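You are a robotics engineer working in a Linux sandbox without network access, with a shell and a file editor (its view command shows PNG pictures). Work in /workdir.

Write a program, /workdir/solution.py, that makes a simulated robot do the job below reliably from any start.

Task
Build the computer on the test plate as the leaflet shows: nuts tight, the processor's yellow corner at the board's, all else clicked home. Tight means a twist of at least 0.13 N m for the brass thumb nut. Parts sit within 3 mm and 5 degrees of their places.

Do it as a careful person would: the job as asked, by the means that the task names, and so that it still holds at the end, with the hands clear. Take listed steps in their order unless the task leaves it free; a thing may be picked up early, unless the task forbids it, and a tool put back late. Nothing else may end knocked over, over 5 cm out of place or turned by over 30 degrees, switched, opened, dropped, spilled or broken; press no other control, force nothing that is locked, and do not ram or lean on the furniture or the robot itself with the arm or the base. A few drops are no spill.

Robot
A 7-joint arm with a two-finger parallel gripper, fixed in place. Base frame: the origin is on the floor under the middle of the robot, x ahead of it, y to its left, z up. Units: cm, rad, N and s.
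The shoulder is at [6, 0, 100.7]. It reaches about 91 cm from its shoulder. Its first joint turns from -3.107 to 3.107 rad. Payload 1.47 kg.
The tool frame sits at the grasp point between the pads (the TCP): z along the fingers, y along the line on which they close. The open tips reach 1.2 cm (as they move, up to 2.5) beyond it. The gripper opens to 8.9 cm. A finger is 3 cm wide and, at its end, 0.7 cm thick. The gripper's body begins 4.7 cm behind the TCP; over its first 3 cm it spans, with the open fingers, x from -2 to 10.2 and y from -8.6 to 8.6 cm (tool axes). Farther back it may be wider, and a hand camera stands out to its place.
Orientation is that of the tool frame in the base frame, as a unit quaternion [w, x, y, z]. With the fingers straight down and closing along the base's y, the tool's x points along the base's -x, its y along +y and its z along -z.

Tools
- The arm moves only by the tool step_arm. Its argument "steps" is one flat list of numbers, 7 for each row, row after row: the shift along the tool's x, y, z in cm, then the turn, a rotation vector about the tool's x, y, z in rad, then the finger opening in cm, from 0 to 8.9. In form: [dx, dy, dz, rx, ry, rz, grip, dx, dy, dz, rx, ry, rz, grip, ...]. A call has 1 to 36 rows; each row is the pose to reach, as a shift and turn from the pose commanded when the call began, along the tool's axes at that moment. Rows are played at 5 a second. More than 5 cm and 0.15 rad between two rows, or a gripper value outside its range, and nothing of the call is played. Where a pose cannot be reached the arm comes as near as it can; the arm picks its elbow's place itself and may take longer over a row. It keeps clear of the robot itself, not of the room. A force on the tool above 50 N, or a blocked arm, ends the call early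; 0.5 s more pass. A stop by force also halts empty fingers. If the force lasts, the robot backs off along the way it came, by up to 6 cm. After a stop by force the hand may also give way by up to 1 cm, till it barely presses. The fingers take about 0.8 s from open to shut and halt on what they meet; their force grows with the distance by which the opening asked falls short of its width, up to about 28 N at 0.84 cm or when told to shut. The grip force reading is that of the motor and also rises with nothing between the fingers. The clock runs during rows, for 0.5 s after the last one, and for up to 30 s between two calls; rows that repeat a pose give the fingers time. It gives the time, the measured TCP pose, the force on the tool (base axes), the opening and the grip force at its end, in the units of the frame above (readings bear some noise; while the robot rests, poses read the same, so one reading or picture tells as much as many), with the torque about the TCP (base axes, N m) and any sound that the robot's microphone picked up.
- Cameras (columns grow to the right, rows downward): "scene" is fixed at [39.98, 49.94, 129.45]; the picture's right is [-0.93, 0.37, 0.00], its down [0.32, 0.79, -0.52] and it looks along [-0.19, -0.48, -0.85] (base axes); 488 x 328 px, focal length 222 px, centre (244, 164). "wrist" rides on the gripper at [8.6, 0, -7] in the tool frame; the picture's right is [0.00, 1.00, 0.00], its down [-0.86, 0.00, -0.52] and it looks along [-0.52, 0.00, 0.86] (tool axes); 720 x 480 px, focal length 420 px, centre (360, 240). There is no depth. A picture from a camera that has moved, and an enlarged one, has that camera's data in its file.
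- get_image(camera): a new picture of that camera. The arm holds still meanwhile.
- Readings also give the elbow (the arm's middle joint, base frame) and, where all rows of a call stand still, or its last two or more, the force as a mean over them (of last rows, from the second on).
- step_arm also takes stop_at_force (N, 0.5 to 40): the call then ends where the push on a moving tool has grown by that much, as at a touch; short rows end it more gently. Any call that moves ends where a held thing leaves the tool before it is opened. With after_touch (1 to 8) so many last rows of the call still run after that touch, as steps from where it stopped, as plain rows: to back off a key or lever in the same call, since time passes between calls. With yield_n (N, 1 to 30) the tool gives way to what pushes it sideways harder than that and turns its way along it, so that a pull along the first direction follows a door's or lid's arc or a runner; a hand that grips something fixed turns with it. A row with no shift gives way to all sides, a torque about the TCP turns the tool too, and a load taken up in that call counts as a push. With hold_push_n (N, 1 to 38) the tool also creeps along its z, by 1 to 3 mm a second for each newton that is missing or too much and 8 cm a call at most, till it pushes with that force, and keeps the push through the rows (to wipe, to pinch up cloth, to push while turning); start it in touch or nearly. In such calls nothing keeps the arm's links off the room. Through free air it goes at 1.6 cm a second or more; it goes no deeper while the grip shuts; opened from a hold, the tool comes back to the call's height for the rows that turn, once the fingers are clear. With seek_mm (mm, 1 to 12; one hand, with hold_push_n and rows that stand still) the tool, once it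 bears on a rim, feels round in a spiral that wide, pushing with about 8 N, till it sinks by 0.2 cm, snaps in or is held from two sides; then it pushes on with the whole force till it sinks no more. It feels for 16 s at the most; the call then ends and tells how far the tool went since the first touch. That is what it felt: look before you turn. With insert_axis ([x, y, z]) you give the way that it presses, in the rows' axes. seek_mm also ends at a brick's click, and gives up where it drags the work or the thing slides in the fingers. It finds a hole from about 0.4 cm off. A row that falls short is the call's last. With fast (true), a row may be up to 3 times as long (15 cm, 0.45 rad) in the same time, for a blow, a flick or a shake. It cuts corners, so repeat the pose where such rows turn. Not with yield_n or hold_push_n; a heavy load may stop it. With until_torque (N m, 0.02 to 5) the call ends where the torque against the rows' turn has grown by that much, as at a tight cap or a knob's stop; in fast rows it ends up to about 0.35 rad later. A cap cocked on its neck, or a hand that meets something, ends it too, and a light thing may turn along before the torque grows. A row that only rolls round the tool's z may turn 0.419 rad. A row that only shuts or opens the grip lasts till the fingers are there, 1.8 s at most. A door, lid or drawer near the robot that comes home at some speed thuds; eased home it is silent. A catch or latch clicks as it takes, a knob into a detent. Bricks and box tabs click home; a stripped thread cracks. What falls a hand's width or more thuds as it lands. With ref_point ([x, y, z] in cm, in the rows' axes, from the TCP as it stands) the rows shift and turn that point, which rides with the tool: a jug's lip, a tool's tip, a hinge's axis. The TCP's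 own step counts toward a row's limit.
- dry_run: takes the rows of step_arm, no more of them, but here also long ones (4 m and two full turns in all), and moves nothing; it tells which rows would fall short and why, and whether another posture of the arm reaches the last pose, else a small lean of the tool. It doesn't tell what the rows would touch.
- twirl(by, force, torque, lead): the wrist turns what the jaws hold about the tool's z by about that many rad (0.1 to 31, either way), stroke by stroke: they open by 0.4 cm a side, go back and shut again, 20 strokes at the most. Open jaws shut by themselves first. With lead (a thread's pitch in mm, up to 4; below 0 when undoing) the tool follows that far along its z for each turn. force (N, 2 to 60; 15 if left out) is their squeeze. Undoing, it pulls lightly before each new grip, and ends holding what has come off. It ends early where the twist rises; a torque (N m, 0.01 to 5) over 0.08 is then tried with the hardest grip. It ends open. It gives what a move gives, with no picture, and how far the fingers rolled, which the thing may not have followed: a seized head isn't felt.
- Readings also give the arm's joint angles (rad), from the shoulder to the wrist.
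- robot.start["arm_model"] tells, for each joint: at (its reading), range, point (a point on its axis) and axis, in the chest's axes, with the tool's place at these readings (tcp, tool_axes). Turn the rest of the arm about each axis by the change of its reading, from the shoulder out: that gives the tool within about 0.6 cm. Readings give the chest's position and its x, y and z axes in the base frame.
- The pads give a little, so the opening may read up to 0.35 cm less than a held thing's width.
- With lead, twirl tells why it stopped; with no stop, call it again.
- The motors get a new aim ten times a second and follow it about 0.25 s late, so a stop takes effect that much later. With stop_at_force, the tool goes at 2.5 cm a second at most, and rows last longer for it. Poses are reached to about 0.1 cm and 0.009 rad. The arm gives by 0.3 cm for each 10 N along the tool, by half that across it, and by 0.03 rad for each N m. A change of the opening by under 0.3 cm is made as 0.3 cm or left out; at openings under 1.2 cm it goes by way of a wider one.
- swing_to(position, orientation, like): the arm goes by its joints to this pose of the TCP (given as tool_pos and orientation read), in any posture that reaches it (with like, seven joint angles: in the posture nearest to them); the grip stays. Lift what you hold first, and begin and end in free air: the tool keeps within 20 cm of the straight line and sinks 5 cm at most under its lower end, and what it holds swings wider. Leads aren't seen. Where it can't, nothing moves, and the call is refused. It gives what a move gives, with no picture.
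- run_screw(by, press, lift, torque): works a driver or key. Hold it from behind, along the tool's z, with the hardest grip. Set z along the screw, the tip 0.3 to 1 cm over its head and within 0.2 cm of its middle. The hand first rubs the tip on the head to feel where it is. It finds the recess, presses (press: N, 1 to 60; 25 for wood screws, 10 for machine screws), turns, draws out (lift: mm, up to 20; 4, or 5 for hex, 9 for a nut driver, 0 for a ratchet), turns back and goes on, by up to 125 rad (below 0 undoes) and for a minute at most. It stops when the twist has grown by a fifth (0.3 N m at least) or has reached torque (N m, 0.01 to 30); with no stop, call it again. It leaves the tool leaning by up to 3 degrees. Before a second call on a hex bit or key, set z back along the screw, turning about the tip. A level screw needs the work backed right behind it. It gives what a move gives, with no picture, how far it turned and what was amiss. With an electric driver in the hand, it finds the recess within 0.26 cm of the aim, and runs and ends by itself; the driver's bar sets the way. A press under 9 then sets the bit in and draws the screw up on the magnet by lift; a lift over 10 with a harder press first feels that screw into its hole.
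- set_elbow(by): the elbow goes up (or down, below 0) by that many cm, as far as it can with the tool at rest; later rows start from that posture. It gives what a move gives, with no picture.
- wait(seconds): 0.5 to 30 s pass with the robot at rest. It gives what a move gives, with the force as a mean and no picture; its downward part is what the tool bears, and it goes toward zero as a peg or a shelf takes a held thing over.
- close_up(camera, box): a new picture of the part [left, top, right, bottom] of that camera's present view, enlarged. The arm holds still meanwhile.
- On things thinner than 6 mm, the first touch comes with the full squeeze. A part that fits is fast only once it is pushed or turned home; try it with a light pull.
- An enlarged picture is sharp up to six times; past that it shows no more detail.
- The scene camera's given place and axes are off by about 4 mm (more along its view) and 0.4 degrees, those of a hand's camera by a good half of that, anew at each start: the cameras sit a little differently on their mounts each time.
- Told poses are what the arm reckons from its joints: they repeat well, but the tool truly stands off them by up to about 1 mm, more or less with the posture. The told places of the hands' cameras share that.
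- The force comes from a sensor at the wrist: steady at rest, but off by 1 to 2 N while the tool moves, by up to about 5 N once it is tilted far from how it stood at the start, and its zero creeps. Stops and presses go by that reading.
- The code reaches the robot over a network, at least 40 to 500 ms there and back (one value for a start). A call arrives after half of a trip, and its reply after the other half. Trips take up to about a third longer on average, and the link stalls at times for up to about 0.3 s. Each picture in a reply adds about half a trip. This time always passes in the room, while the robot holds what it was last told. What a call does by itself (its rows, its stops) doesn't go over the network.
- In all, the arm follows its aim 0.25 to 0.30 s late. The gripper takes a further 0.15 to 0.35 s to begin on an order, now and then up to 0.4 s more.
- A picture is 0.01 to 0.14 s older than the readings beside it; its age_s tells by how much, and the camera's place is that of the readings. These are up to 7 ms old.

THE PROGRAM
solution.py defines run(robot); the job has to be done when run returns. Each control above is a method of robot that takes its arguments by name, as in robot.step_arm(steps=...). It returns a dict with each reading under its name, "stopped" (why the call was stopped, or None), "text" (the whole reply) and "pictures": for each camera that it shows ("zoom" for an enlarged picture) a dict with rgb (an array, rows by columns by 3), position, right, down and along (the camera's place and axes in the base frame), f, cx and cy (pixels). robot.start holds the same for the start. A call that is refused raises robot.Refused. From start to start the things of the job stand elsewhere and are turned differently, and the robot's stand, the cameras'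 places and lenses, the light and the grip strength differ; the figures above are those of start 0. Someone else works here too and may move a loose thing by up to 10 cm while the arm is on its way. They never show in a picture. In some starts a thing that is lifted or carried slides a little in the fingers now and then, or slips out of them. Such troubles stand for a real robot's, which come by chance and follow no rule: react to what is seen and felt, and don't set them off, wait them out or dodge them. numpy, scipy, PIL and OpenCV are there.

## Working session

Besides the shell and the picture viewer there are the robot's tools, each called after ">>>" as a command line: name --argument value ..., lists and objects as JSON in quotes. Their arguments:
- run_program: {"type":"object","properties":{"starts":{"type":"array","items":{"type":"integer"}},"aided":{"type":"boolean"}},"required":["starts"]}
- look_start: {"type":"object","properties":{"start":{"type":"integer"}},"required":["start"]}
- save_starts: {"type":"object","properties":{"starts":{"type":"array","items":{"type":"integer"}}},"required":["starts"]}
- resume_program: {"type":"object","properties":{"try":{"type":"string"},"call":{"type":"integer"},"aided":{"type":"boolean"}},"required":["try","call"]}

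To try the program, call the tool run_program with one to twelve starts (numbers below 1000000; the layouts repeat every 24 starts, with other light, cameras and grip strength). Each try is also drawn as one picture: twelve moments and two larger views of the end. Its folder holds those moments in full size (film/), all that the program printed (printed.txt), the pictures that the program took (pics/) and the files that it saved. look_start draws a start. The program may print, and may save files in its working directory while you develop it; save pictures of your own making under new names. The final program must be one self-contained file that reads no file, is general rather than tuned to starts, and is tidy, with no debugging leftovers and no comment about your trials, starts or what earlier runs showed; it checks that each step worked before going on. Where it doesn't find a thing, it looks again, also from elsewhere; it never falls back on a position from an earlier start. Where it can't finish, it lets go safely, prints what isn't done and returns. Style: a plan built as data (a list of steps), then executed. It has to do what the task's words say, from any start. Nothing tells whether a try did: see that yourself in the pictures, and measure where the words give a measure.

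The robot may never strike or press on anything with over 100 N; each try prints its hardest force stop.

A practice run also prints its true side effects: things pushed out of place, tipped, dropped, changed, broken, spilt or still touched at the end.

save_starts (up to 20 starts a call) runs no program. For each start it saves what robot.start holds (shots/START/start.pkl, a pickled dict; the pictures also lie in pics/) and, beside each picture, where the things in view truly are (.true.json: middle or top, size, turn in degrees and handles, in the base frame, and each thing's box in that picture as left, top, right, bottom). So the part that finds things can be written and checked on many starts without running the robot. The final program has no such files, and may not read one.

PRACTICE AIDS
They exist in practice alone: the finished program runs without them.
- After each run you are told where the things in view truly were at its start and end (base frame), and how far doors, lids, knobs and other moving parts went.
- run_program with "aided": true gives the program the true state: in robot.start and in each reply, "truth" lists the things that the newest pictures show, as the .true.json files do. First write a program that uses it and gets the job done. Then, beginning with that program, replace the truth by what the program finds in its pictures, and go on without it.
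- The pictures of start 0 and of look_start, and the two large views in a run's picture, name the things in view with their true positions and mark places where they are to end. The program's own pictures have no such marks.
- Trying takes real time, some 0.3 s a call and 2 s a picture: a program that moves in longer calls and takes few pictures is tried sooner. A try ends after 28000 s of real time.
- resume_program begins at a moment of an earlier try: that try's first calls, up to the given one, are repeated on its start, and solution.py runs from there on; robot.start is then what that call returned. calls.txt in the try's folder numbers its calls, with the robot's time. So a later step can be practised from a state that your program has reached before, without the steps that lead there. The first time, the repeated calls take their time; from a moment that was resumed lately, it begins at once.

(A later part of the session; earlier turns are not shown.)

View /workdir/view/leaf.png

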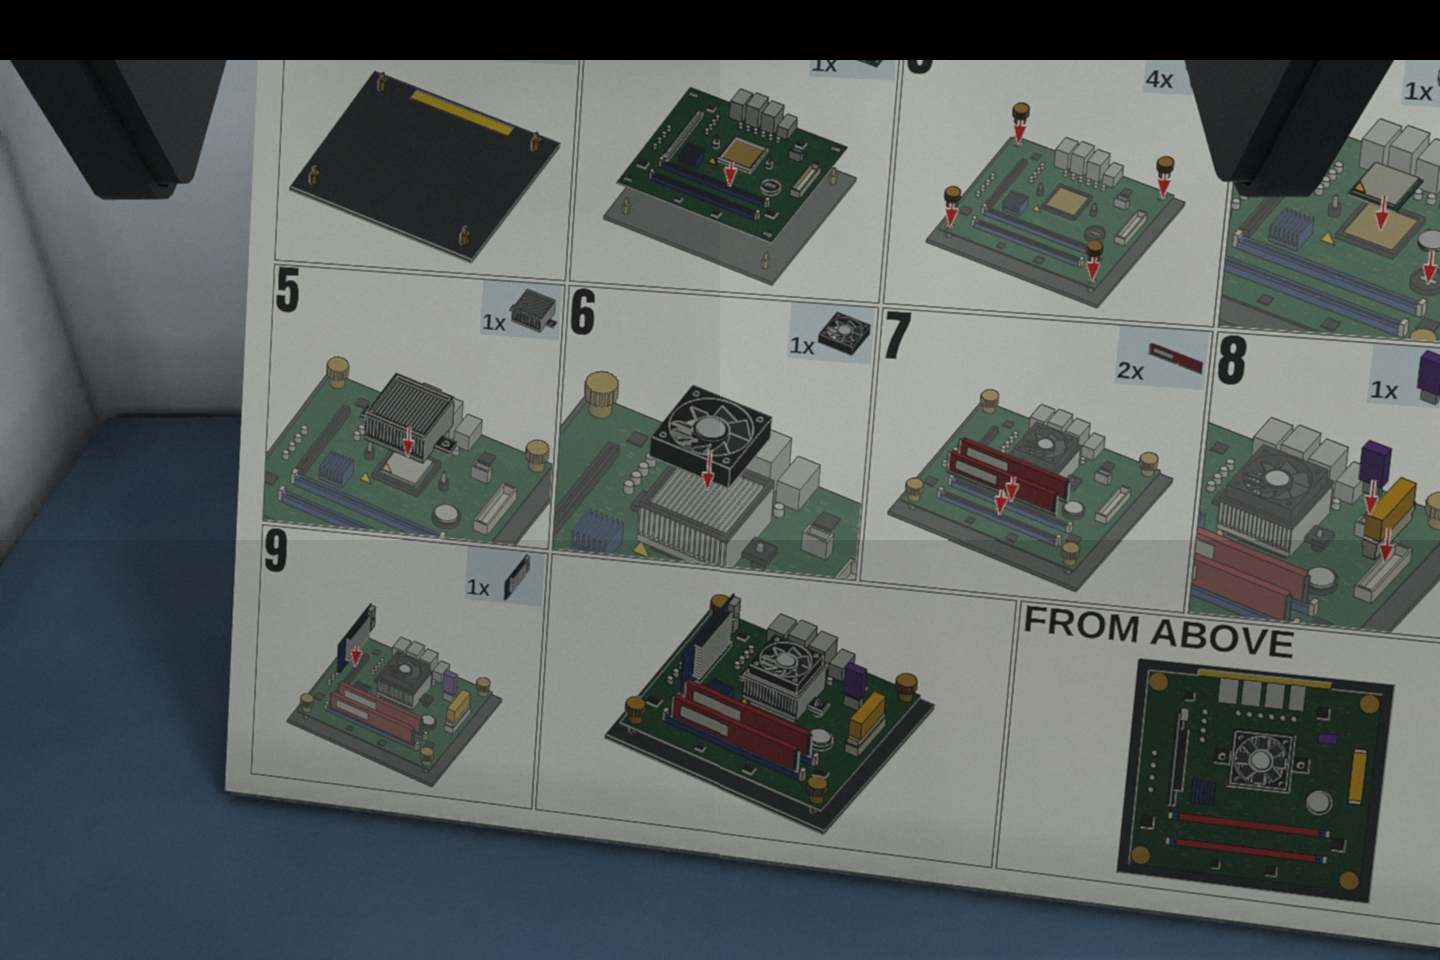

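```bash
cd /workdir && cat > dev/base0.py <<'EOF'
import numpy as np, os, sys, pickle, json, time
from scipy.spatial.transform import Rotation as Rot, Slerp
np.set_printoptions(precision=3, suppress=True, linewidth=160)
def qR(q): return Rot.from_quat([q[1],q[2],q[3],q[0]]).as_matrix()
def Rq(R):
    q=Rot.from_matrix(R).as_quat(); return [float(q[3]),float(q[0]),float(q[1]),float(q[2])]
def Rz(a): return Rot.from_rotvec([0,0,a]).as_matrix()
def Ry(a): return Rot.from_rotvec([0,a,0]).as_matrix()
def Rx(a): return Rot.from_rotvec([a,0,0]).as_matrix()
def wrap(a): return (a+np.pi)%(2*np.pi)-np.pi
D0=np.diag([1.,-1,-1]); SH=np.array([6,0,100.7]); rad=np.radians
def hand(psi,th=0): return Rz(psi)@Ry(-th)@D0
def az(p): return np.arctan2(p[1],p[0]-6)
def stretch(p,R):
    z=R[:,2]; v=p-24.68*z-SH; a=v@z
    return np.hypot(np.linalg.norm(v-a*z)-7.6,a)
def split(R):
    z=R[:,2]; ax=np.cross([0,0,-1.],z); n=np.linalg.norm(ax)
    w=ax/n*np.arctan2(n,-z[2]) if n>1e-9 else np.zeros(3)
    x=Rot.from_rotvec(-w).apply(R[:,0]); return w,np.arctan2(x[1],x[0])
def short(r):
    return ' | '.join(l for l in r['text'].split('\n') if not l.startswith(('chest','elbow','joints allow')))
class Arm:
    def __init__(s,robot):
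        s.r=robot; s.last=robot.start; s.grip=8.9
        if 'tool_pos' not in s.last: s.last=robot.wait(seconds=0.5)
        s.sync()
    def sync(s):
        s.p=np.array(s.last['tool_pos'],float); s.R=qR(s.last['orientation'])
    def play(s,path,**kw):
        for k in range(0,len(path),36):
            rows=[]
            for p,R in path[k:k+36]: rows+=list(s.R.T@(p-s.p))+list(Rot.from_matrix(s.R.T@R).as_rotvec())+[s.grip]
            s.last=s.r.step_arm(steps=[float(x) for x in rows],**kw)
            if s.last['stopped'] or np.linalg.norm(np.array(s.last['tool_pos'])-p)>1.5:
                print('STOP',short(s.last)); s.sync(); return s.last
            s.p,s.R=p,R
        return s.last
    def move(s,p,R=None,grip=None,step=4.0,turn=0.13,hold=0,**kw):
        p=np.array(p,float); R=s.R if R is None else R
        if grip is not None: s.grip=grip
        w0,a0=split(s.R); w1,a1=split(R)
        j=s.last['joint angles']
        u=az(s.p)-j[6]; a0=u+wrap(a0-u); a1=az(p)+wrap(a1-az(p))
        n=int(max(1,np.ceil(np.linalg.norm(p-s.p)/step),np.ceil((np.linalg.norm(w1-w0)+abs(a1-a0))/turn)))
        path=[(s.p+(p-s.p)*t,Rot.from_rotvec(w0+(w1-w0)*t).as_matrix()@hand(a0+(a1-a0)*t)) for t in np.arange(1,n+1)/n]
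        return s.play(path+path[-1:]*hold,**kw)
    def look(s,target,dist,psi=0.,th=0.543,grip=None,zoom=None,off=0.):
        R=hand(psi,th)
        along=R@Ry(-off)@np.array([-0.517,0,0.856])
        cam=np.array(target)-along*dist
        p=cam-R@np.array([8.6,0,-7])
        print('look',p,round(stretch(p,R),1))
        s.move(p,R,grip=grip,hold=1)
        r=s.r.get_image(camera='wrist')
        if zoom: r=s.zoom(r['pictures']['wrist'],target,zoom)
        return r
    def zoom(s,c,target,size):
        d=np.array(target)-c['position']; z=d@c['along']
        u=c['cx']+c['f']*(d@c['right'])/z; v=c['cy']+c['f']*(d@c['down'])/z
        h=max(40,c['f']*size/z/2); w=1.5*h
        u=np.clip(u,w,720-w); v=np.clip(v,h,480-h)
        return s.r.close_up(camera='wrist',box=[int(u-w),int(v-h),int(u+w),int(v+h)])
def truth(r,name,k=0):
    return [t for t in r['truth'] if t['name']==name][k]
EOF
cat > dev/e2.py <<'EOF'
def run(robot):
    A=Arm(robot)
    A.move([45,25,100],hand(0.5,0.5))
    print(short(A.last))
    B=np.array([45,66,77.])
    r=A.look(B,32,psi=az(B),th=0.7)
    b=truth(r,'motherboard'); print(b); B=np.array(b['centre']); B[2]=77
    c=r['pictures']['wrist']
    for dx in(-5,5):
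        for dy in (-5,5): A.zoom(c,B+[dx,dy,0],12)
    r=A.look(B,28,psi=az(B),th=1.3,zoom=14)
    r=A.look(B,32,psi=az(B)-0.6,th=1.5,zoom=14)
    A.move([45,36,100],hand(0.5,0.5))
    P=np.array([50,36,75.])
    r=A.look(P,32,psi=az(P),th=0.543)
    H=np.array([52,11,75.])
    r=A.look(H,30,psi=0,th=0.543)
    c=r['pictures']['wrist']
    for dx in(-4,4):
        for dy in (-6,5): A.zoom(c,H+[dx,dy,0],10)
    for t in r['truth']: print(t)
    r=A.look(H,30,psi=0,th=1.3,zoom=16)
    r=A.look(H,30,psi=1.57,th=1.3,zoom=16)
    r=A.look(H,28,psi=0,th=-0.15,zoom=16)
EOF
cat dev/base0.py dev/e2.py > solution.py
cat > dev/mont.py <<'EOF'
import sys,glob
from PIL import Image, ImageDraw
# usage: mont.py rundir out cols scale n1 n2 ...
run,out,cols,sc=sys.argv[1],sys.argv[2],int(sys.argv[3]),float(sys.argv[4])
run=sorted(glob.glob(f'/workdir/runs/{run}*'))[-1]
fs=[]
for a in sys.argv[5:]:
    if '-' in a:
        lo,hi=map(int,a.split('-')); ns=range(lo,hi+1)
    else: ns=[int(a)]
    for n in ns: fs+=sorted(glob.glob(f'{run}/pics/{n:03d}_*.png'))
w,h=int(720*sc),int(480*sc)
M=Image.new('RGB',(w*cols,h*((len(fs)+cols-1)//cols)))
for i,f in enumerate(fs):
    im=Image.open(f).convert('RGB'); im.thumbnail((w,h),Image.LANCZOS) if sc<=1 else None
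    if sc>1: im=im.resize((int(im.width*sc),int(im.height*sc)),Image.LANCZOS)
    ImageDraw.Draw(im).text((3,3),f.split('/')[-1][:-4],fill=(255,255,0)); M.paste(im,(w*(i%cols),h*(i//cols)))
M.save(f'/workdir/view/{out}.png'); print(len(fs),M.size)
EOF
```

```text
(no output)
```

>>> run_program --starts '[11]' --aided true

```text
start 11: the program ran to its end; ended at 37 s after 31 calls; force stops 0; side effects: none; picture: runs/005_start11/film.png
truly, at the start (base frame, cm): test plate middle [49.9, 36.4, 75.5], turned -85.0 degrees; motherboard middle [44.6, 66.2, 78.1], turned -92.0 degrees; processor middle [46.1, 3.2, 76.0], turned -90.0 degrees; brass thumb nut middle [32.0, 54.7, 75.0], turned 161.0 degrees; brass thumb nut middle [31.6, 42.3, 75.0], turned -164.0 degrees; brass thumb nut middle [35.5, 36.1, 75.0], turned 139.0 degrees; brass thumb nut middle [29.0, 29.2, 75.0], turned 154.0 degrees; coin cell middle [52.1, 3.2, 76.0], turned -90.0 degrees; heat sink middle [31.7, 20.2, 75.5], turned -175.0 degrees; processor fan middle [36.5, 11.7, 74.7], turned 114.0 degrees; red memory module middle [45.4, 14.2, 76.4], turned -90.0 degrees; red memory module middle [49.4, 14.2, 76.4], turned -90.0 degrees; yellow power module middle [73.6, 3.2, 74.6], turned 43.0 degrees; purple licence dongle middle [57.8, 3.2, 76.9], turned -90.0 degrees; blue graphics card middle [57.4, 14.2, 77.7], turned 180.0 degrees; parts holder middle [51.6, 11.0, 75.3], turned -90.0 degrees
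truly, at the end (base frame, cm): test plate middle [49.9, 36.4, 75.5], turned -85.0 degrees; motherboard middle [44.6, 66.2, 78.1], turned -92.0 degrees; processor middle [46.1, 3.2, 76.0], turned -90.0 degrees; brass thumb nut middle [32.0, 54.7, 75.0], turned 161.0 degrees; brass thumb nut middle [31.6, 42.3, 75.0], turned -164.0 degrees; brass thumb nut middle [35.5, 36.1, 75.0], turned 139.0 degrees; brass thumb nut middle [29.0, 29.2, 75.0], turned 154.0 degrees; coin cell middle [52.1, 3.2, 76.0], turned -90.0 degrees; heat sink middle [31.7, 20.2, 75.5], turned -175.0 degrees; processor fan middle [36.5, 11.7, 74.7], turned 114.0 degrees; red memory module middle [45.4, 14.2, 76.4], turned -90.0 degrees; red memory module middle [49.4, 14.2, 76.4], turned -90.0 degrees; yellow power module middle [73.6, 3.2, 74.6], turned 43.0 degrees; purple licence dongle middle [57.8, 3.2, 76.9], turned -90.0 degrees; blue graphics card middle [57.4, 14.2, 77.7], turned 180.0 degrees; parts holder middle [51.6, 11.0, 75.3], turned -90.0 degrees
}
{'name': 'coin cell', 'centre': [52.1, 3.2, 76.0], 'size': [2.0, 2.0, 0.3], 'yaw': -90.0, 'tilt': 0, 'foot_top_z': [75.8, 76.1]}
{'name': 'heat sink', 'centre': [31.7, 20.2, 75.5], 'size': [8.6, 5.6, 3.0], 'yaw': -175.0, 'tilt': 0, 'foot_top_z': [74.0, 77.0]}
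{'name': 'processor fan', 'centre': [36.5, 11.7, 74.7], 'size': [5.0, 5.0, 1.5], 'yaw': 114.0, 'tilt': 0, 'foot_top_z': [74.0, 75.5]}
{'name': 'red memory module', 'centre': [45.4, 14.2, 76.4], 'size': [13.3, 0.6, 3.2], 'yaw': -90.0, 'tilt': 0, 'foot_top_z': [74.8, 78.0]}
{'name': 'red memory module', 'centre': [49.4, 14.2, 76.4], 'size': [13.3, 0.6, 3.2], 'yaw': -90.0, 'tilt': 0, 'foot_top_z': [74.8, 78.0]}
{'name': 'yellow power module', 'centre': [73.6, 3.2, 74.6], 'size': [1.2, 5.2, 3.6], 'yaw': 43.0, 'tilt': 90, 'foot_top_z': [74.0, 75.2]}
{'name': 'purple licence dongle', 'centre': [57.8, 3.2, 76.9], 'size': [1.7, 0.9, 4.2], 'yaw': -90.0, 'tilt': 0, 'foot_top_z': [74.8, 79.0]}
{'name': 'blue graphics card', 'centre': [57.4, 14.2, 77.7], 'size': [1.0, 10.0, 5.8], 'yaw': 180.0, 'tilt': 0, 'foot_top_z': [74.8, 80.6]}
{'name': 'parts holder', 'centre': [51.6, 11.0, 75.3], 'size': [22.0, 17.0, 2.6], 'yaw': -90.0, 'tilt': 0, 'foot_top_z': [74.0, 76.6]}
look [35.849 11.    86.655] 9.1
STOP time: 29.8 | tool_pos: [40.67, 10.97, 89.71] | orientation: [-0.001, 0.876, 0.0, 0.482] | ft_force: [-1.1, -0.8, 0.5] | wrist_torque: [0.09, 0.0, 0.11] | finger_gap: 8.87 | grasp_force: 0.0 | joint angles: [0.511, -0.019, 0.354, 3.082, 0.902, -0.951, -0.066] | out of reach, approached as far as the arm can: row 4 (row 4: the arm would meet the robot's body; short by 0.8 cm and 0.035 rad)
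look [51.987 -5.151 86.655] 48.3
STOP time: 31.5 | tool_pos: [40.65, 10.97, 89.69] | orientation: [0.0, 0.876, 0.001, 0.483] | ft_force: [-1.1, -0.8, 0.3] | wrist_torque: [0.09, -0.01, 0.11] | finger_gap: 8.87 | grasp_force: 0.1 | joint angles: [0.508, -0.017, 0.356, 3.084, 0.899, -0.955, -0.063] | out of reach, approached as far as the arm can: row 1 (row 1: the arm would meet the robot's body; short by 0.8 cm and 0.07 rad)
look [60.346 11.    90.899] 53.9
STOP time: 36.0 | tool_pos: [58.67, 10.96, 90.67] | orientation: [-0.001, 1.0, 0.001, -0.028] | ft_force: [0.1, 0.1, -0.1] | wrist_torque: [-0.02, 0.03, 0.0] | finger_gap: 8.87 | grasp_force: 0.0 | joint angles: [0.059, 1.049, 0.499, 0.688, 2.733, -1.524, -2.775] | out of reach, approached as far as the arm can: row 9 (row 9: the arm is stretched; short by 1.7 cm and 0.105 rad)
```

```bash
cd /workdir && grep -v "^{'name" runs/005_start11/printed.txt | cut -c1-500; ls runs/005_start11/pics | grep png | tr '\n' ' '; python3 dev/mont.py 005 a 2 1 3-7
```

```text
time: 5.7 | tool_pos: [45.05, 24.98, 99.98] | orientation: [-0.061, 0.94, 0.237, 0.239] | ft_force: [-0.3, -0.4, -0.1] | wrist_torque: [0.07, -0.04, 0.01] | finger_gap: 8.87 | grasp_force: 0.1 | joint angles: [0.717, -0.353, -0.136, 2.489, -0.175, 0.51, 0.213]
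look [41.408 59.921 97.714] 49.1
look [37.156 53.434 87.201] 38.7
look [26.73  57.723 86.367] 42.0
look [47.109 33.635 96.564] 36.3
look [48.264 11.    94.564] 27.3
look [35.849 11.    86.655] 9.1
STOP time: 29.8 | tool_pos: [40.67, 10.97, 89.71] | orientation: [-0.001, 0.876, 0.0, 0.482] | ft_force: [-1.1, -0.8, 0.5] | wrist_torque: [0.09, 0.0, 0.11] | finger_gap: 8.87 | grasp_force: 0.0 | joint angles: [0.511, -0.019, 0.354, 3.082, 0.902, -0.951, -0.066] | out of reach, approached as far as the arm can: row 4 (row 4: the arm would meet the robot's body; short by 0.8 cm and 0.035 rad)
look [51.987 -5.151 86.655] 48.3
STOP time: 31.5 | tool_pos: [40.65, 10.97, 89.69] | orientation: [0.0, 0.876, 0.001, 0.483] | ft_force: [-1.1, -0.8, 0.3] | wrist_torque: [0.09, -0.01, 0.11] | finger_gap: 8.87 | grasp_force: 0.1 | joint angles: [0.508, -0.017, 0.356, 3.084, 0.899, -0.955, -0.063] | out of reach, approached as far as the arm can: row 1 (row 1: the arm would meet the robot's body; short by 0.8 cm and 0.07 rad)
look [60.346 11.    90.899] 53.9
STOP time: 36.0 | tool_pos: [58.67, 10.96, 90.67] | orientation: [-0.001, 1.0, 0.001, -0.028] | ft_force: [0.1, 0.1, -0.1] | wrist_torque: [-0.02, 0.03, 0.0] | finger_gap: 8.87 | grasp_force: 0.0 | joint angles: [0.059, 1.049, 0.499, 0.688, 2.733, -1.524, -2.775] | out of reach, approached as far as the arm can: row 9 (row 9: the arm is stretched; short by 1.7 cm and 0.105 rad)
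000_scene.png 000_wrist.png 004_wrist.png 005_zoom.png 006_zoom.png 007_zoom.png 008_zoom.png 011_wrist.png 012_zoom.png 014_wrist.png 015_zoom.png 019_wrist.png 021_wrist.png 023_zoom.png 024_zoom.png 025_zoom.png 026_zoom.png 028_wrist.png 029_zoom.png 032_wrist.png 033_zoom.png 036_wrist.png 037_zoom.png 4 (1440, 960)
```

View /workdir/view/a.png

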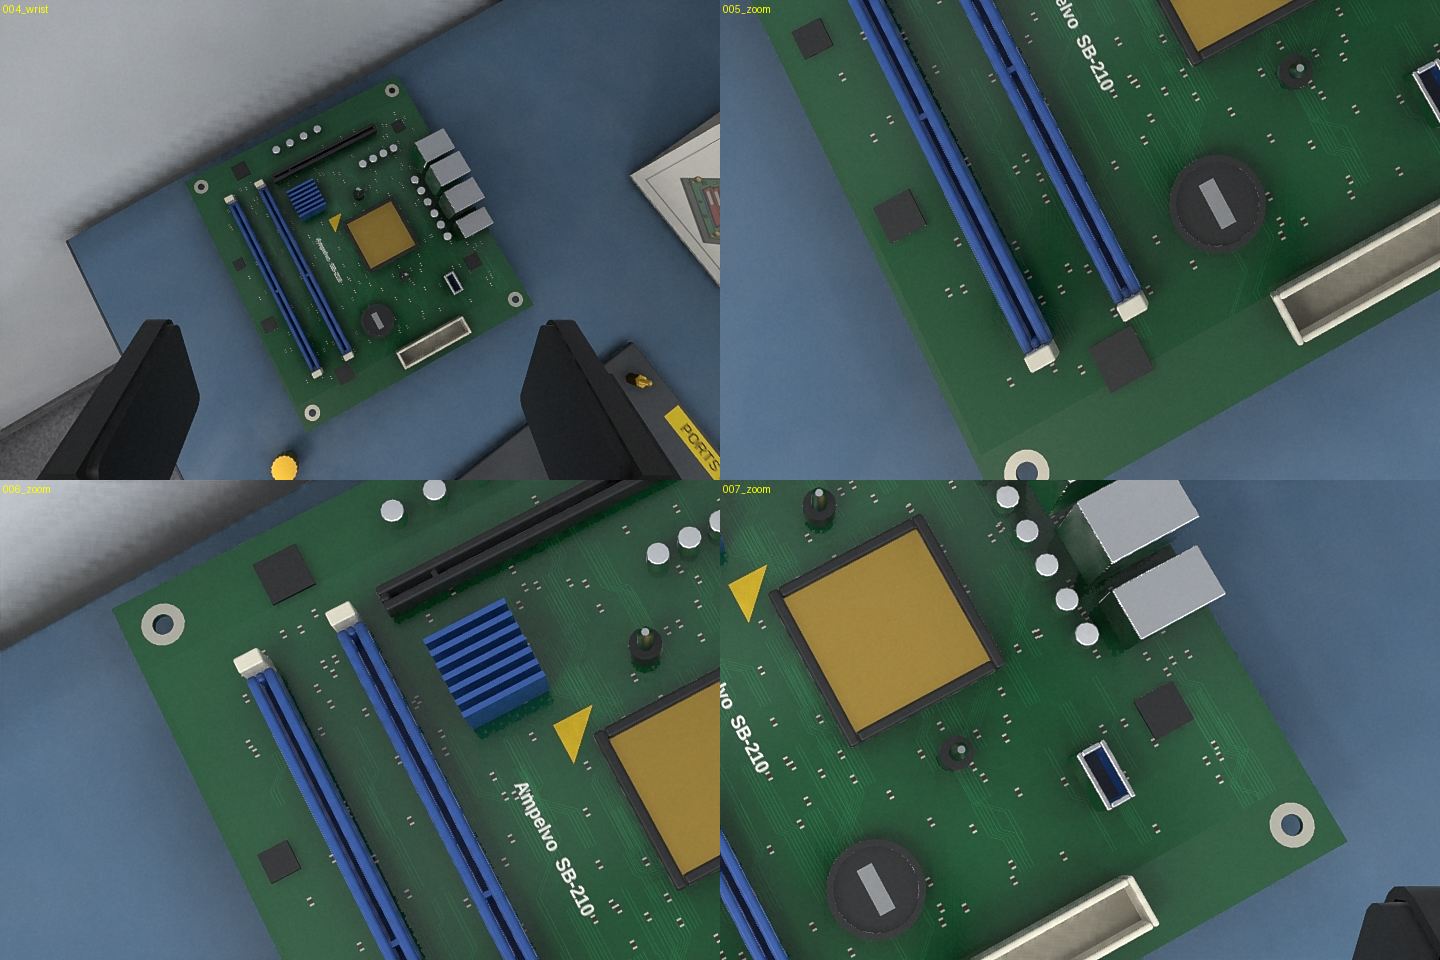

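```bash
cd /workdir && python3 dev/mont.py 005 a 2 1 8 11 12 14 15 19;  python3 dev/mont.py 005 b 2 1 21 23-26 28 
```

```text
6 (1440, 1440)
6 (1440, 1440)
```

View /workdir/view/a.png

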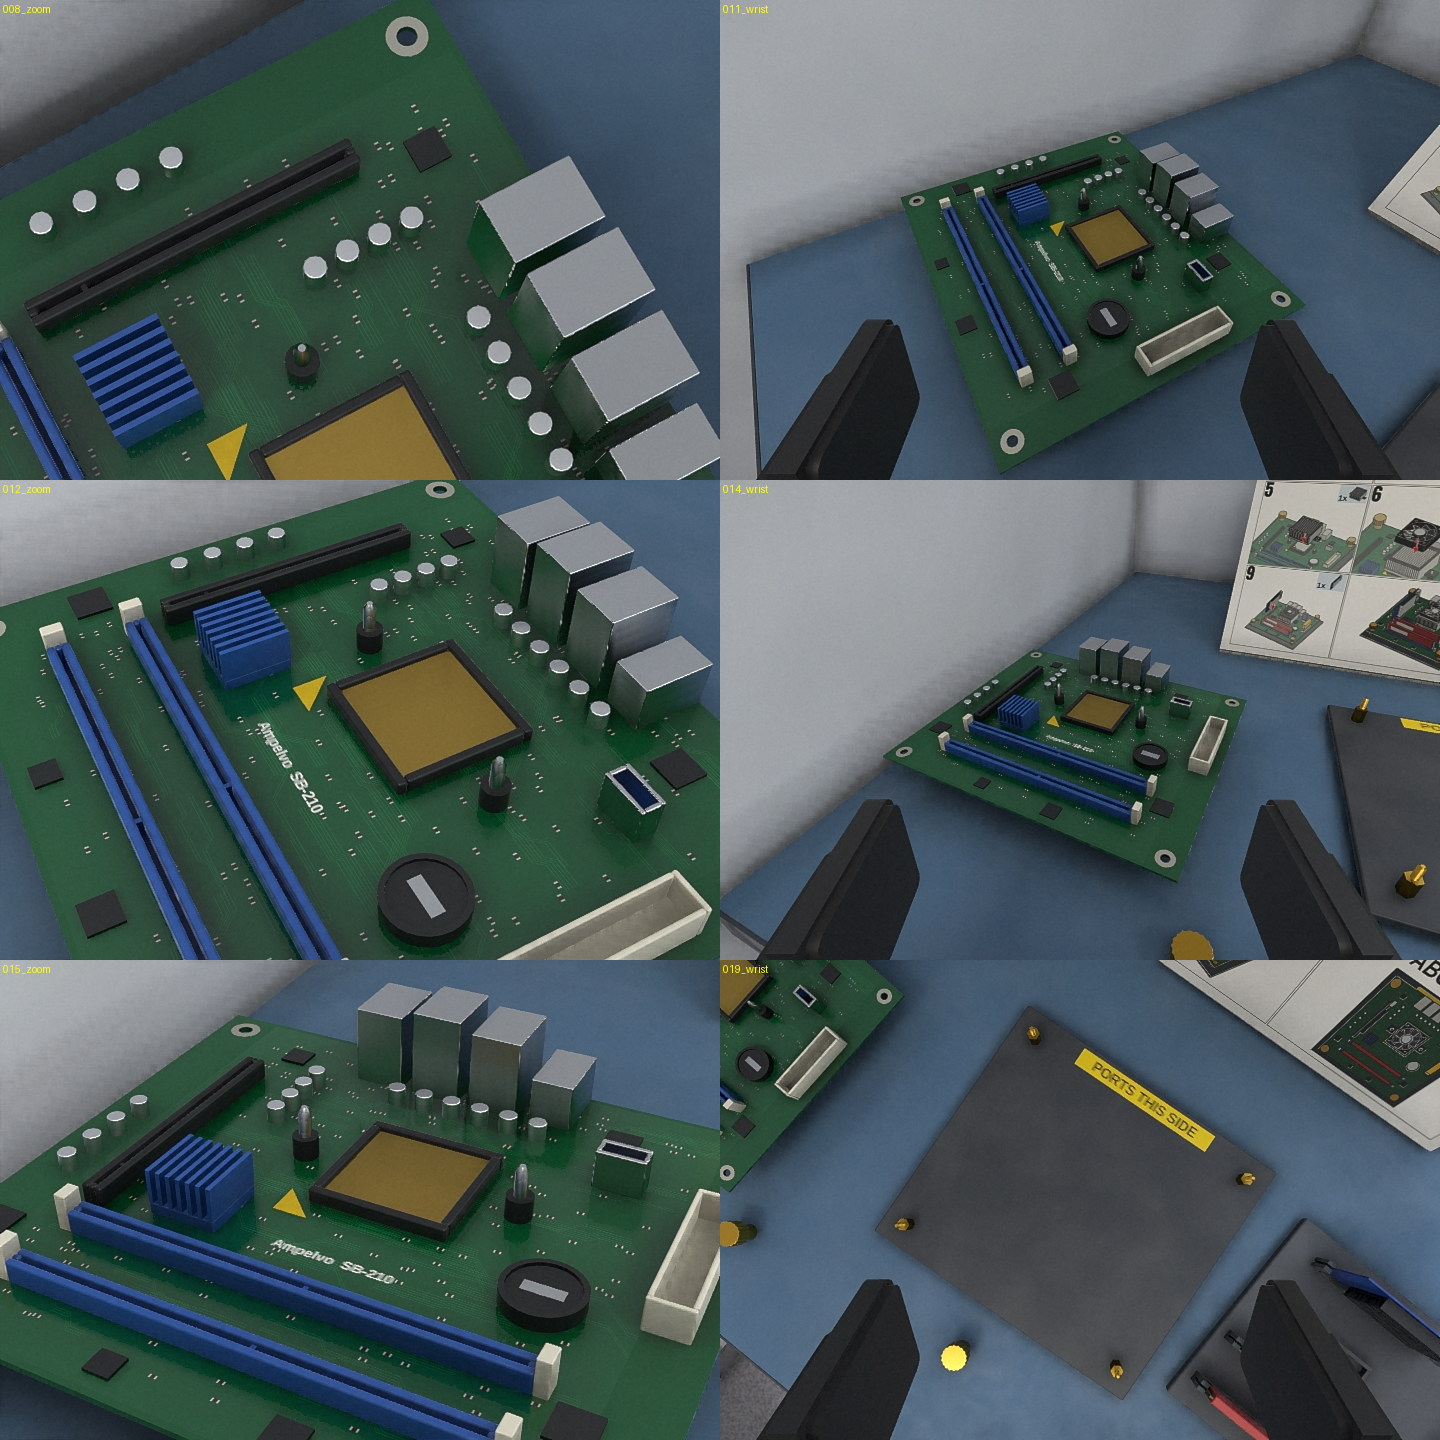

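View /workdir/view/b.png

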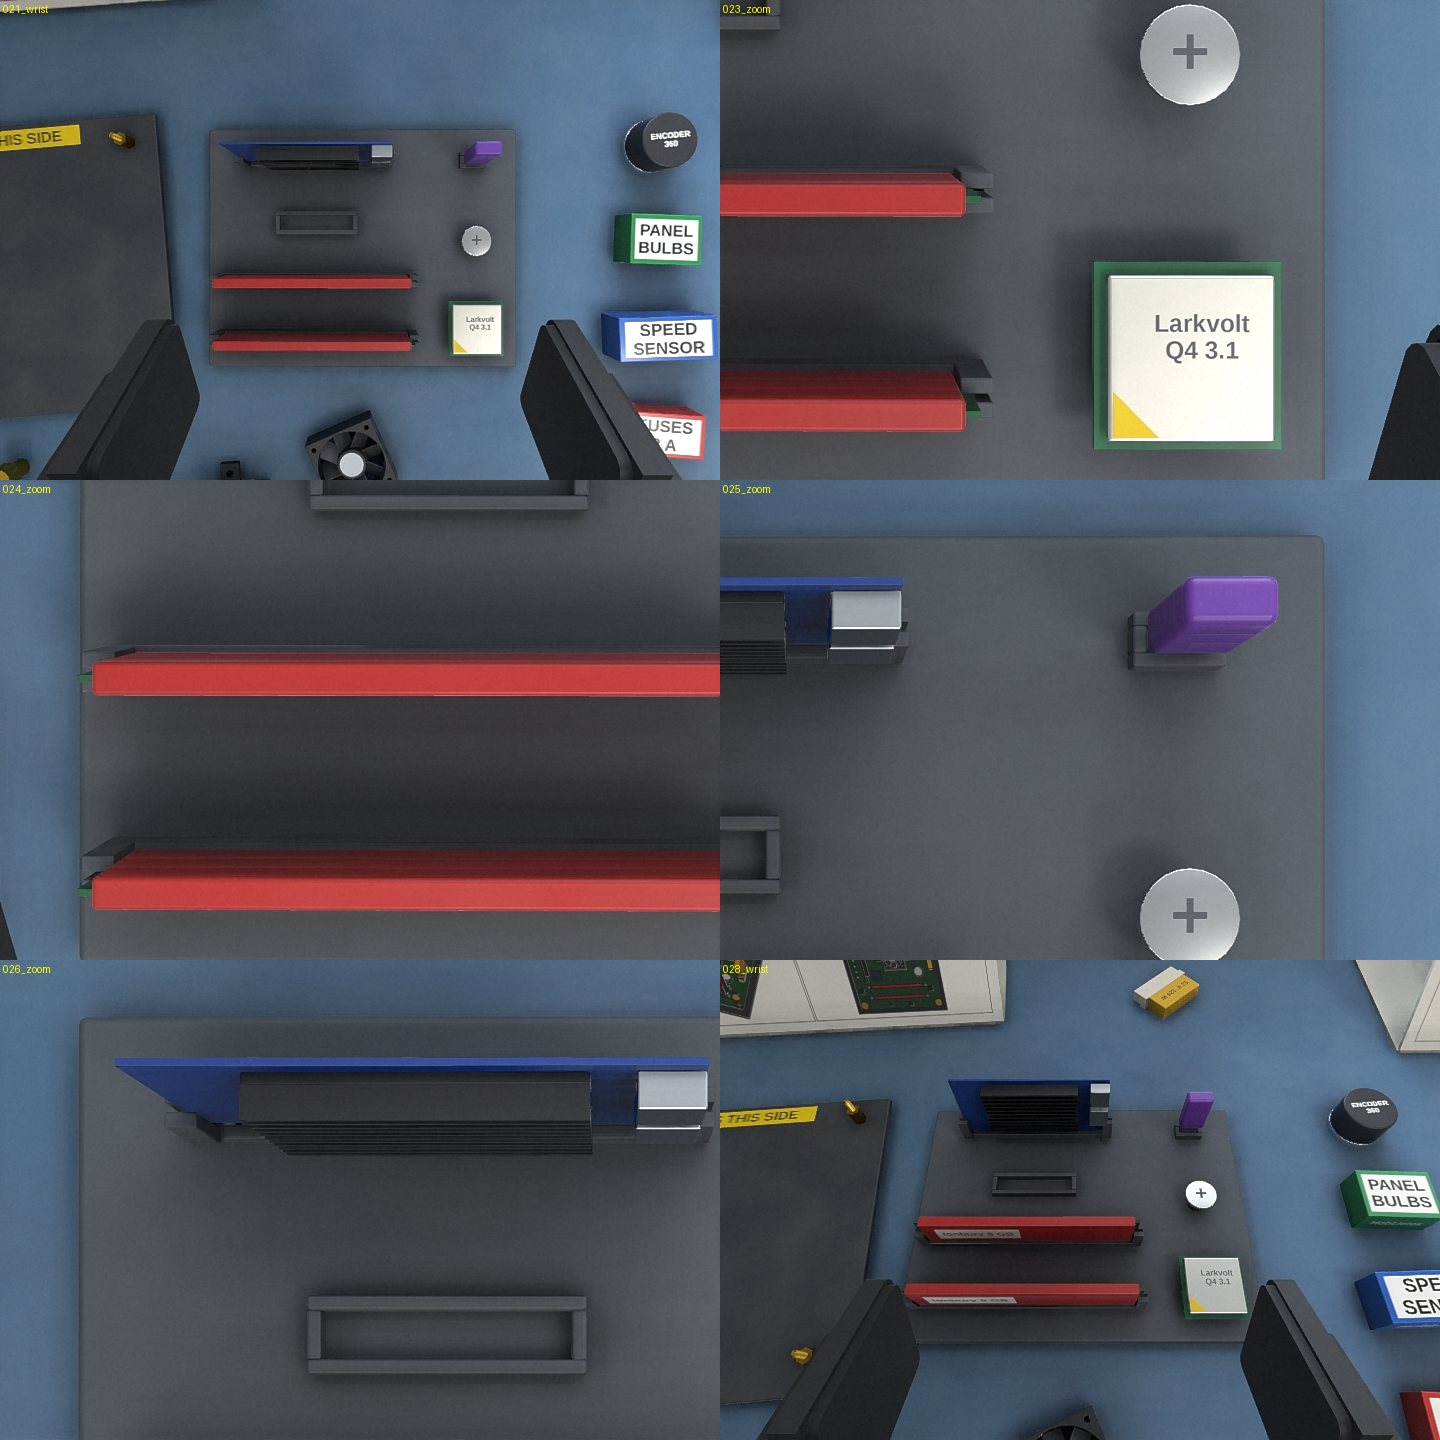

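```bash
cd /workdir && cat > dev/e3.py <<'EOF'
def run(robot):
    A=Arm(robot)
    A.move([48,15,100],hand(0.2,0.3))
    Y=np.array([73.6,3.2,74.6])
    A.look(Y,20,psi=0,th=0.543,zoom=7)
    A.look(Y,20,psi=0.75,th=1.0,zoom=7)
    A.look(Y,20,psi=-0.8,th=0.9,zoom=7)
    A.move([60,10,95],hand(0.2,0.3))
    A.look([57.4,14.2,77.5],22,psi=0.2,th=0.0,zoom=9)
    A.move([50,15,95],hand(0.2,0.0))
    H=np.array([31.7,20.2,75.5]); F=np.array([36.5,11.7,74.7])
    A.look(H,22,psi=0.6,th=0.0,zoom=8)
    A.look(F,22,psi=0.3,th=0.0,zoom=7)
    A.look(H,22,psi=0.6+1.3,th=0.0,zoom=8)
    A.look(H,22,psi=0.6,th=-0.4,zoom=8)
    A.look([35.5,36.1,75],18,psi=0.6,th=-0.3,zoom=4)
    P=np.array([49.9,36.4,74]); Rp=Rz(rad(-85))
    S=P+Rp@[9.5,-8.5,2]
    A.look(S,18,psi=0.6,th=-0.3,zoom=4)
    A.move([50,36,85],hand(0.6,0))
    for g in [8.9,7,5.5,4,3,2,1.2,0]:
        A.move([50,36,78.5],grip=g,hold=5)
        robot.get_image(camera='wrist')
        r=A.move([50,36,74.5],step=0.2,stop_at_force=3)
        r=robot.wait(seconds=0.5)
        print(g,short(r))
        A.move([50,36,78.5])
    A.move([50,36,83],grip=4)
    A.move([S[0],S[1],83],hand(0.6))
    A.move([S[0],S[1],77.4],step=1)
    r=A.move(A.p,grip=0,hold=5); print(short(r))
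    for i in range(4):
        r=A.move(A.p+[0.5,0.5,0],step=0.3,stop_at_force=25); print(short(r))
    A.move(A.p,grip=4,hold=4)
    A.move(A.p+[0,0,10])
    A.look(P,32,psi=az(P),th=0.543)
EOF
cat dev/base0.py dev/e3.py > solution.py
```

```text
(no output)
```

>>> run_program --starts '[11]' --aided true

```text
start 11: the program ran to its end; ended at 128 s after 86 calls; force stops 0; side effects: none; picture: runs/006_start11/film.png
truly, at the start (base frame, cm): test plate middle [49.9, 36.4, 75.5], turned -85.0 degrees; motherboard middle [44.6, 66.2, 78.1], turned -92.0 degrees; processor middle [46.1, 3.2, 76.0], turned -90.0 degrees; brass thumb nut middle [32.0, 54.7, 75.0], turned 161.0 degrees; brass thumb nut middle [31.6, 42.3, 75.0], turned -164.0 degrees; brass thumb nut middle [35.5, 36.1, 75.0], turned 139.0 degrees; brass thumb nut middle [29.0, 29.2, 75.0], turned 154.0 degrees; coin cell middle [52.1, 3.2, 76.0], turned -90.0 degrees; heat sink middle [31.7, 20.2, 75.5], turned -175.0 degrees; processor fan middle [36.5, 11.7, 74.7], turned 114.0 degrees; red memory module middle [45.4, 14.2, 76.4], turned -90.0 degrees; red memory module middle [49.4, 14.2, 76.4], turned -90.0 degrees; yellow power module middle [73.6, 3.2, 74.6], turned 43.0 degrees; purple licence dongle middle [57.8, 3.2, 76.9], turned -90.0 degrees; blue graphics card middle [57.4, 14.2, 77.7], turned 180.0 degrees; parts holder middle [51.6, 11.0, 75.3], turned -90.0 degrees
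truly, at the end (base frame, cm): test plate middle [51.1, 37.8, 75.5], turned -84.0 degrees; motherboard middle [44.6, 66.2, 78.1], turned -92.0 degrees; processor middle [46.1, 3.2, 76.0], turned -90.0 degrees; brass thumb nut middle [32.0, 54.7, 75.0], turned 161.0 degrees; brass thumb nut middle [31.6, 42.3, 75.0], turned -164.0 degrees; brass thumb nut middle [35.5, 36.1, 75.0], turned 139.0 degrees; brass thumb nut middle [29.0, 29.2, 75.0], turned 154.0 degrees; heat sink middle [31.7, 20.2, 75.5], turned -175.0 degrees; processor fan middle [36.5, 11.7, 74.7], turned 114.0 degrees; red memory module middle [45.4, 14.2, 76.4], turned -90.0 degrees; red memory module middle [49.4, 14.2, 76.4], turned -90.0 degrees; purple licence dongle middle [57.8, 3.2, 76.9], turned -90.0 degrees; blue graphics card middle [57.4, 14.2, 77.7], turned 180.0 degrees; parts holder middle [51.6, 11.0, 75.3], turned -90.0 degrees; leaflet middle [78.3, 39.3, 87.3], turned -86.0 degrees
.0 | grasp_force: 22.0 | joint angles: [2.946, -1.009, -2.028, 1.752, -1.03, 1.086, 0.684] | stopped in row 8: the force on the tool changed by as much as was asked; the commanded pose now lies on the row's line, as far along as the tool got
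0 time: 107.5 | tool_pos: [50.0, 35.97, 77.37] | orientation: [-0.002, 0.955, 0.297, 0.001] | ft_force: [0.2, 0.0, 0.2] | mean force: [-0.07, -0.2, 0.34] | wrist_torque: [0.0, 0.04, 0.01] | finger_gap: 0.0 | grasp_force: 23.2 | joint angles: [2.946, -1.009, -2.028, 1.752, -1.03, 1.084, 0.684]
time: 115.6 | tool_pos: [42.17, 26.22, 77.43] | orientation: [0.002, 0.956, 0.293, -0.002] | ft_force: [-0.1, -0.7, 0.3] | mean force: [-0.16, -0.39, 0.06] | wrist_torque: [0.01, -0.06, -0.01] | finger_gap: 0.93 | grasp_force: 27.8 | joint angles: [2.543, -0.817, -1.878, 2.244, -1.049, 0.934, 0.75]
time: 117.0 | tool_pos: [42.2, 26.25, 77.43] | orientation: [0.006, 0.956, 0.294, -0.01] | ft_force: [-12.0, -13.4, 8.5] | wrist_torque: [-0.13, 0.2, 0.0] | finger_gap: 0.93 | grasp_force: 28.0 | joint angles: [2.559, -0.824, -1.883, 2.225, -1.035, 0.956, 0.74]
time: 118.4 | tool_pos: [42.71, 26.74, 77.43] | orientation: [0.006, 0.956, 0.294, -0.01] | ft_force: [-11.0, -13.3, 7.5] | wrist_torque: [-0.16, 0.23, 0.04] | finger_gap: 0.93 | grasp_force: 28.0 | joint angles: [2.581, -0.833, -1.895, 2.201, -1.033, 0.965, 0.737]
time: 119.7 | tool_pos: [43.3, 27.24, 77.42] | orientation: [0.006, 0.956, 0.293, -0.009] | ft_force: [-9.1, -11.8, 6.7] | wrist_torque: [-0.1, 0.24, 0.01] | finger_gap: 0.93 | grasp_force: 28.1 | joint angles: [2.606, -0.843, -1.906, 2.173, -1.033, 0.974, 0.735]
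STOP time: 121.5 | tool_pos: [43.72, 27.65, 77.44] | orientation: [0.002, 0.956, 0.294, -0.005] | ft_force: [-0.2, -1.3, 0.0] | wrist_torque: [-0.01, -0.01, 0.04] | finger_gap: 0.93 | grasp_force: 28.0 | joint angles: [2.616, -0.848, -1.913, 2.161, -1.038, 0.965, 0.735] | stopped in row 3: the force on the tool changed by as much as was asked; the commanded pose now lies on the row's line, as far along as the tool got
time: 121.5 | tool_pos: [43.72, 27.65, 77.44] | orientation: [0.002, 0.956, 0.294, -0.005] | ft_force: [-0.2, -1.3, 0.0] | wrist_torque: [-0.01, -0.01, 0.04] | finger_gap: 0.93 | grasp_force: 28.0 | joint angles: [2.616, -0.848, -1.913, 2.161, -1.038, 0.965, 0.735] | stopped in row 3: the force on the tool changed by as much as was asked; the commanded pose now lies on the row's line, as far along as the tool got
look [47.025 34.016 95.564] 36.1
```

```bash
cd /workdir && cut -c1-260 runs/006_start11/printed.txt | grep -v "^STOP.*changed by" | head -32; ls runs/006_start11/pics | grep png | tr '\n' ' '; python3 - <<'EOF'
import glob,subprocess
z=[f.split('/')[-1][:3] for f in sorted(glob.glob('/workdir/runs/006_start11/pics/*zoom.png'))]
subprocess.run(['python3','dev/mont.py','006','a','3','0.85']+z)
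EOF
```

```text
look [69.861  3.2   84.163] 44.7
look [68.057 -1.964 81.532] 43.3
look [68.831  8.111 82.254] 46.9
look [60.119 14.751 89.332] 50.3
look [33.989 21.766 87.332] 30.1
look [39.15  12.52  86.532] 29.8
look [30.803 22.825 87.332] 28.5
look [37.612 24.244 85.318] 43.7
look [38.107 37.884 82.824] 50.1
look [44.868 27.979 83.824] 48.7
STOP time: 54.2 | tool_pos: [49.99, 35.98, 76.14] | orientation: [-0.001, 0.955, 0.297, 0.0] | ft_force: [0.1, -0.3, 0.3] | wrist_torque: [0.03, -0.01, 0.0] | finger_gap: 8.87 | grasp_force: 0.3 | joint angles: [2.964, -1.016, -2.059, 1.752, -1.033, 1.059, 0.6
8.9 time: 55.4 | tool_pos: [49.99, 35.99, 76.14] | orientation: [-0.001, 0.955, 0.297, 0.0] | ft_force: [0.0, -0.3, 0.2] | mean force: [-0.02, -0.43, 0.23] | wrist_torque: [0.03, -0.01, 0.0] | finger_gap: 8.87 | grasp_force: 0.0 | joint angles: [2.962, -1.016,
STOP time: 62.3 | tool_pos: [50.02, 36.05, 76.78] | orientation: [-0.001, 0.955, 0.296, 0.0] | ft_force: [-0.2, -0.5, 0.5] | wrist_torque: [0.03, -0.05, -0.01] | finger_gap: 7.01 | grasp_force: 0.8 | joint angles: [2.958, -1.009, -2.047, 1.751, -1.026, 1.07, 0
7 time: 63.5 | tool_pos: [50.02, 36.05, 76.79] | orientation: [-0.001, 0.955, 0.297, 0.0] | ft_force: [-0.2, -0.6, 0.4] | mean force: [-0.17, -0.45, 0.35] | wrist_torque: [0.07, -0.05, 0.0] | finger_gap: 7.01 | grasp_force: 0.4 | joint angles: [2.958, -1.009, 
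STOP time: 69.9 | tool_pos: [49.94, 36.02, 77.13] | orientation: [-0.001, 0.955, 0.297, 0.0] | ft_force: [-0.2, -0.3, 0.2] | wrist_torque: [0.03, -0.01, 0.0] | finger_gap: 5.49 | grasp_force: 0.5 | joint angles: [2.953, -1.005, -2.039, 1.754, -1.025, 1.077, 0.
5.5 time: 71.2 | tool_pos: [49.94, 36.02, 77.13] | orientation: [-0.001, 0.955, 0.297, 0.0] | ft_force: [-0.3, -0.1, 0.2] | mean force: [-0.33, -0.39, 0.24] | wrist_torque: [0.01, -0.03, 0.0] | finger_gap: 5.49 | grasp_force: 0.0 | joint angles: [2.951, -1.005
STOP time: 77.4 | tool_pos: [50.09, 35.94, 77.33] | orientation: [-0.001, 0.955, 0.297, 0.001] | ft_force: [0.1, 0.0, 0.1] | wrist_torque: [0.03, 0.01, 0.01] | finger_gap: 4.0 | grasp_force: 0.0 | joint angles: [2.948, -1.004, -2.035, 1.752, -1.023, 1.08, 0.68
4 time: 78.6 | tool_pos: [50.09, 35.94, 77.33] | orientation: [-0.002, 0.955, 0.297, 0.0] | ft_force: [0.1, 0.0, 0.2] | mean force: [0.03, -0.11, 0.23] | wrist_torque: [0.03, 0.04, 0.01] | finger_gap: 4.0 | grasp_force: 0.0 | joint angles: [2.948, -1.004, -2.0
STOP time: 84.5 | tool_pos: [49.96, 35.99, 77.42] | orientation: [-0.001, 0.955, 0.297, 0.0] | ft_force: [0.0, -0.2, 0.4] | wrist_torque: [0.01, 0.03, -0.01] | finger_gap: 3.01 | grasp_force: 0.1 | joint angles: [2.948, -1.004, -2.032, 1.754, -1.025, 1.082, 0.
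3 time: 85.8 | tool_pos: [49.97, 36.0, 77.43] | orientation: [-0.002, 0.955, 0.297, 0.001] | ft_force: [0.2, -0.4, 0.3] | mean force: [0.14, -0.37, 0.13] | wrist_torque: [0.06, 0.03, 0.0] | finger_gap: 3.01 | grasp_force: 0.1 | joint angles: [2.948, -1.004, -2
STOP time: 91.7 | tool_pos: [50.04, 36.0, 77.46] | orientation: [-0.001, 0.955, 0.297, 0.001] | ft_force: [-0.3, -0.3, 0.3] | wrist_torque: [0.02, -0.03, -0.01] | finger_gap: 2.01 | grasp_force: 0.0 | joint angles: [2.948, -1.005, -2.03, 1.751, -1.025, 1.086, 
2 time: 93.0 | tool_pos: [50.05, 36.0, 77.46] | orientation: [-0.002, 0.955, 0.297, 0.001] | ft_force: [-0.1, -0.4, -0.1] | mean force: [-0.11, -0.34, 0.08] | wrist_torque: [0.05, 0.0, -0.01] | finger_gap: 2.01 | grasp_force: 0.1 | joint angles: [2.948, -1.005
STOP time: 98.9 | tool_pos: [50.0, 36.03, 77.46] | orientation: [-0.001, 0.955, 0.297, 0.001] | ft_force: [-0.3, -0.3, 0.4] | wrist_torque: [0.02, -0.01, 0.0] | finger_gap: 1.21 | grasp_force: 0.1 | joint angles: [2.948, -1.007, -2.028, 1.752, -1.026, 1.086, 0
1.2 time: 100.2 | tool_pos: [50.0, 36.03, 77.46] | orientation: [-0.002, 0.955, 0.297, 0.001] | ft_force: [-0.2, -0.1, 0.0] | mean force: [-0.13, -0.18, 0.21] | wrist_torque: [0.0, -0.02, 0.01] | finger_gap: 1.21 | grasp_force: 0.1 | joint angles: [2.946, -1.0
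STOP time: 106.2 | tool_pos: [50.0, 35.97, 77.37] | orientation: [-0.002, 0.955, 0.297, 0.001] | ft_force: [-0.3, -0.4, 0.6] | wrist_torque: [0.05, -0.02, 0.0] | finger_gap: 0.0 | grasp_force: 22.0 | joint angles: [2.946, -1.009, -2.028, 1.752, -1.03, 1.086, 0
0 time: 107.5 | tool_pos: [50.0, 35.97, 77.37] | orientation: [-0.002, 0.955, 0.297, 0.001] | ft_force: [0.2, 0.0, 0.2] | mean force: [-0.07, -0.2, 0.34] | wrist_torque: [0.0, 0.04, 0.01] | finger_gap: 0.0 | grasp_force: 23.2 | joint angles: [2.946, -1.009, -2
time: 115.6 | tool_pos: [42.17, 26.22, 77.43] | orientation: [0.002, 0.956, 0.293, -0.002] | ft_force: [-0.1, -0.7, 0.3] | mean force: [-0.16, -0.39, 0.06] | wrist_torque: [0.01, -0.06, -0.01] | finger_gap: 0.93 | grasp_force: 27.8 | joint angles: [2.543, -0.8
time: 117.0 | tool_pos: [42.2, 26.25, 77.43] | orientation: [0.006, 0.956, 0.294, -0.01] | ft_force: [-12.0, -13.4, 8.5] | wrist_torque: [-0.13, 0.2, 0.0] | finger_gap: 0.93 | grasp_force: 28.0 | joint angles: [2.559, -0.824, -1.883, 2.225, -1.035, 0.956, 0.74
time: 118.4 | tool_pos: [42.71, 26.74, 77.43] | orientation: [0.006, 0.956, 0.294, -0.01] | ft_force: [-11.0, -13.3, 7.5] | wrist_torque: [-0.16, 0.23, 0.04] | finger_gap: 0.93 | grasp_force: 28.0 | joint angles: [2.581, -0.833, -1.895, 2.201, -1.033, 0.965, 0
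time: 119.7 | tool_pos: [43.3, 27.24, 77.42] | orientation: [0.006, 0.956, 0.293, -0.009] | ft_force: [-9.1, -11.8, 6.7] | wrist_torque: [-0.1, 0.24, 0.01] | finger_gap: 0.93 | grasp_force: 28.1 | joint angles: [2.606, -0.843, -1.906, 2.173, -1.033, 0.974, 0.7
STOP time: 121.5 | tool_pos: [43.72, 27.65, 77.44] | orientation: [0.002, 0.956, 0.294, -0.005] | ft_force: [-0.2, -1.3, 0.0] | wrist_torque: [-0.01, -0.01, 0.04] | finger_gap: 0.93 | grasp_force: 28.0 | joint angles: [2.616, -0.848, -1.913, 2.161, -1.038, 0.9
time: 121.5 | tool_pos: [43.72, 27.65, 77.44] | orientation: [0.002, 0.956, 0.294, -0.005] | ft_force: [-0.2, -1.3, 0.0] | wrist_torque: [-0.01, -0.01, 0.04] | finger_gap: 0.93 | grasp_force: 28.0 | joint angles: [2.616, -0.848, -1.913, 2.161, -1.038, 0.965, 0
000_scene.png 000_wrist.png 004_wrist.png 005_zoom.png 008_wrist.png 009_zoom.png 012_wrist.png 013_zoom.png 017_wrist.png 018_zoom.png 021_wrist.png 023_zoom.png 025_wrist.png 026_zoom.png 029_wrist.png 030_zoom.png 032_wrist.png 033_zoom.png 036_wrist.png 037_zoom.png 039_wrist.png 040_zoom.png 044_wrist.png 050_wrist.png 057_wrist.png 063_wrist.png 070_wrist.png 076_wrist.png 082_wrist.png 088_wrist.png 106_wrist.png 10 (1836, 1632)
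```

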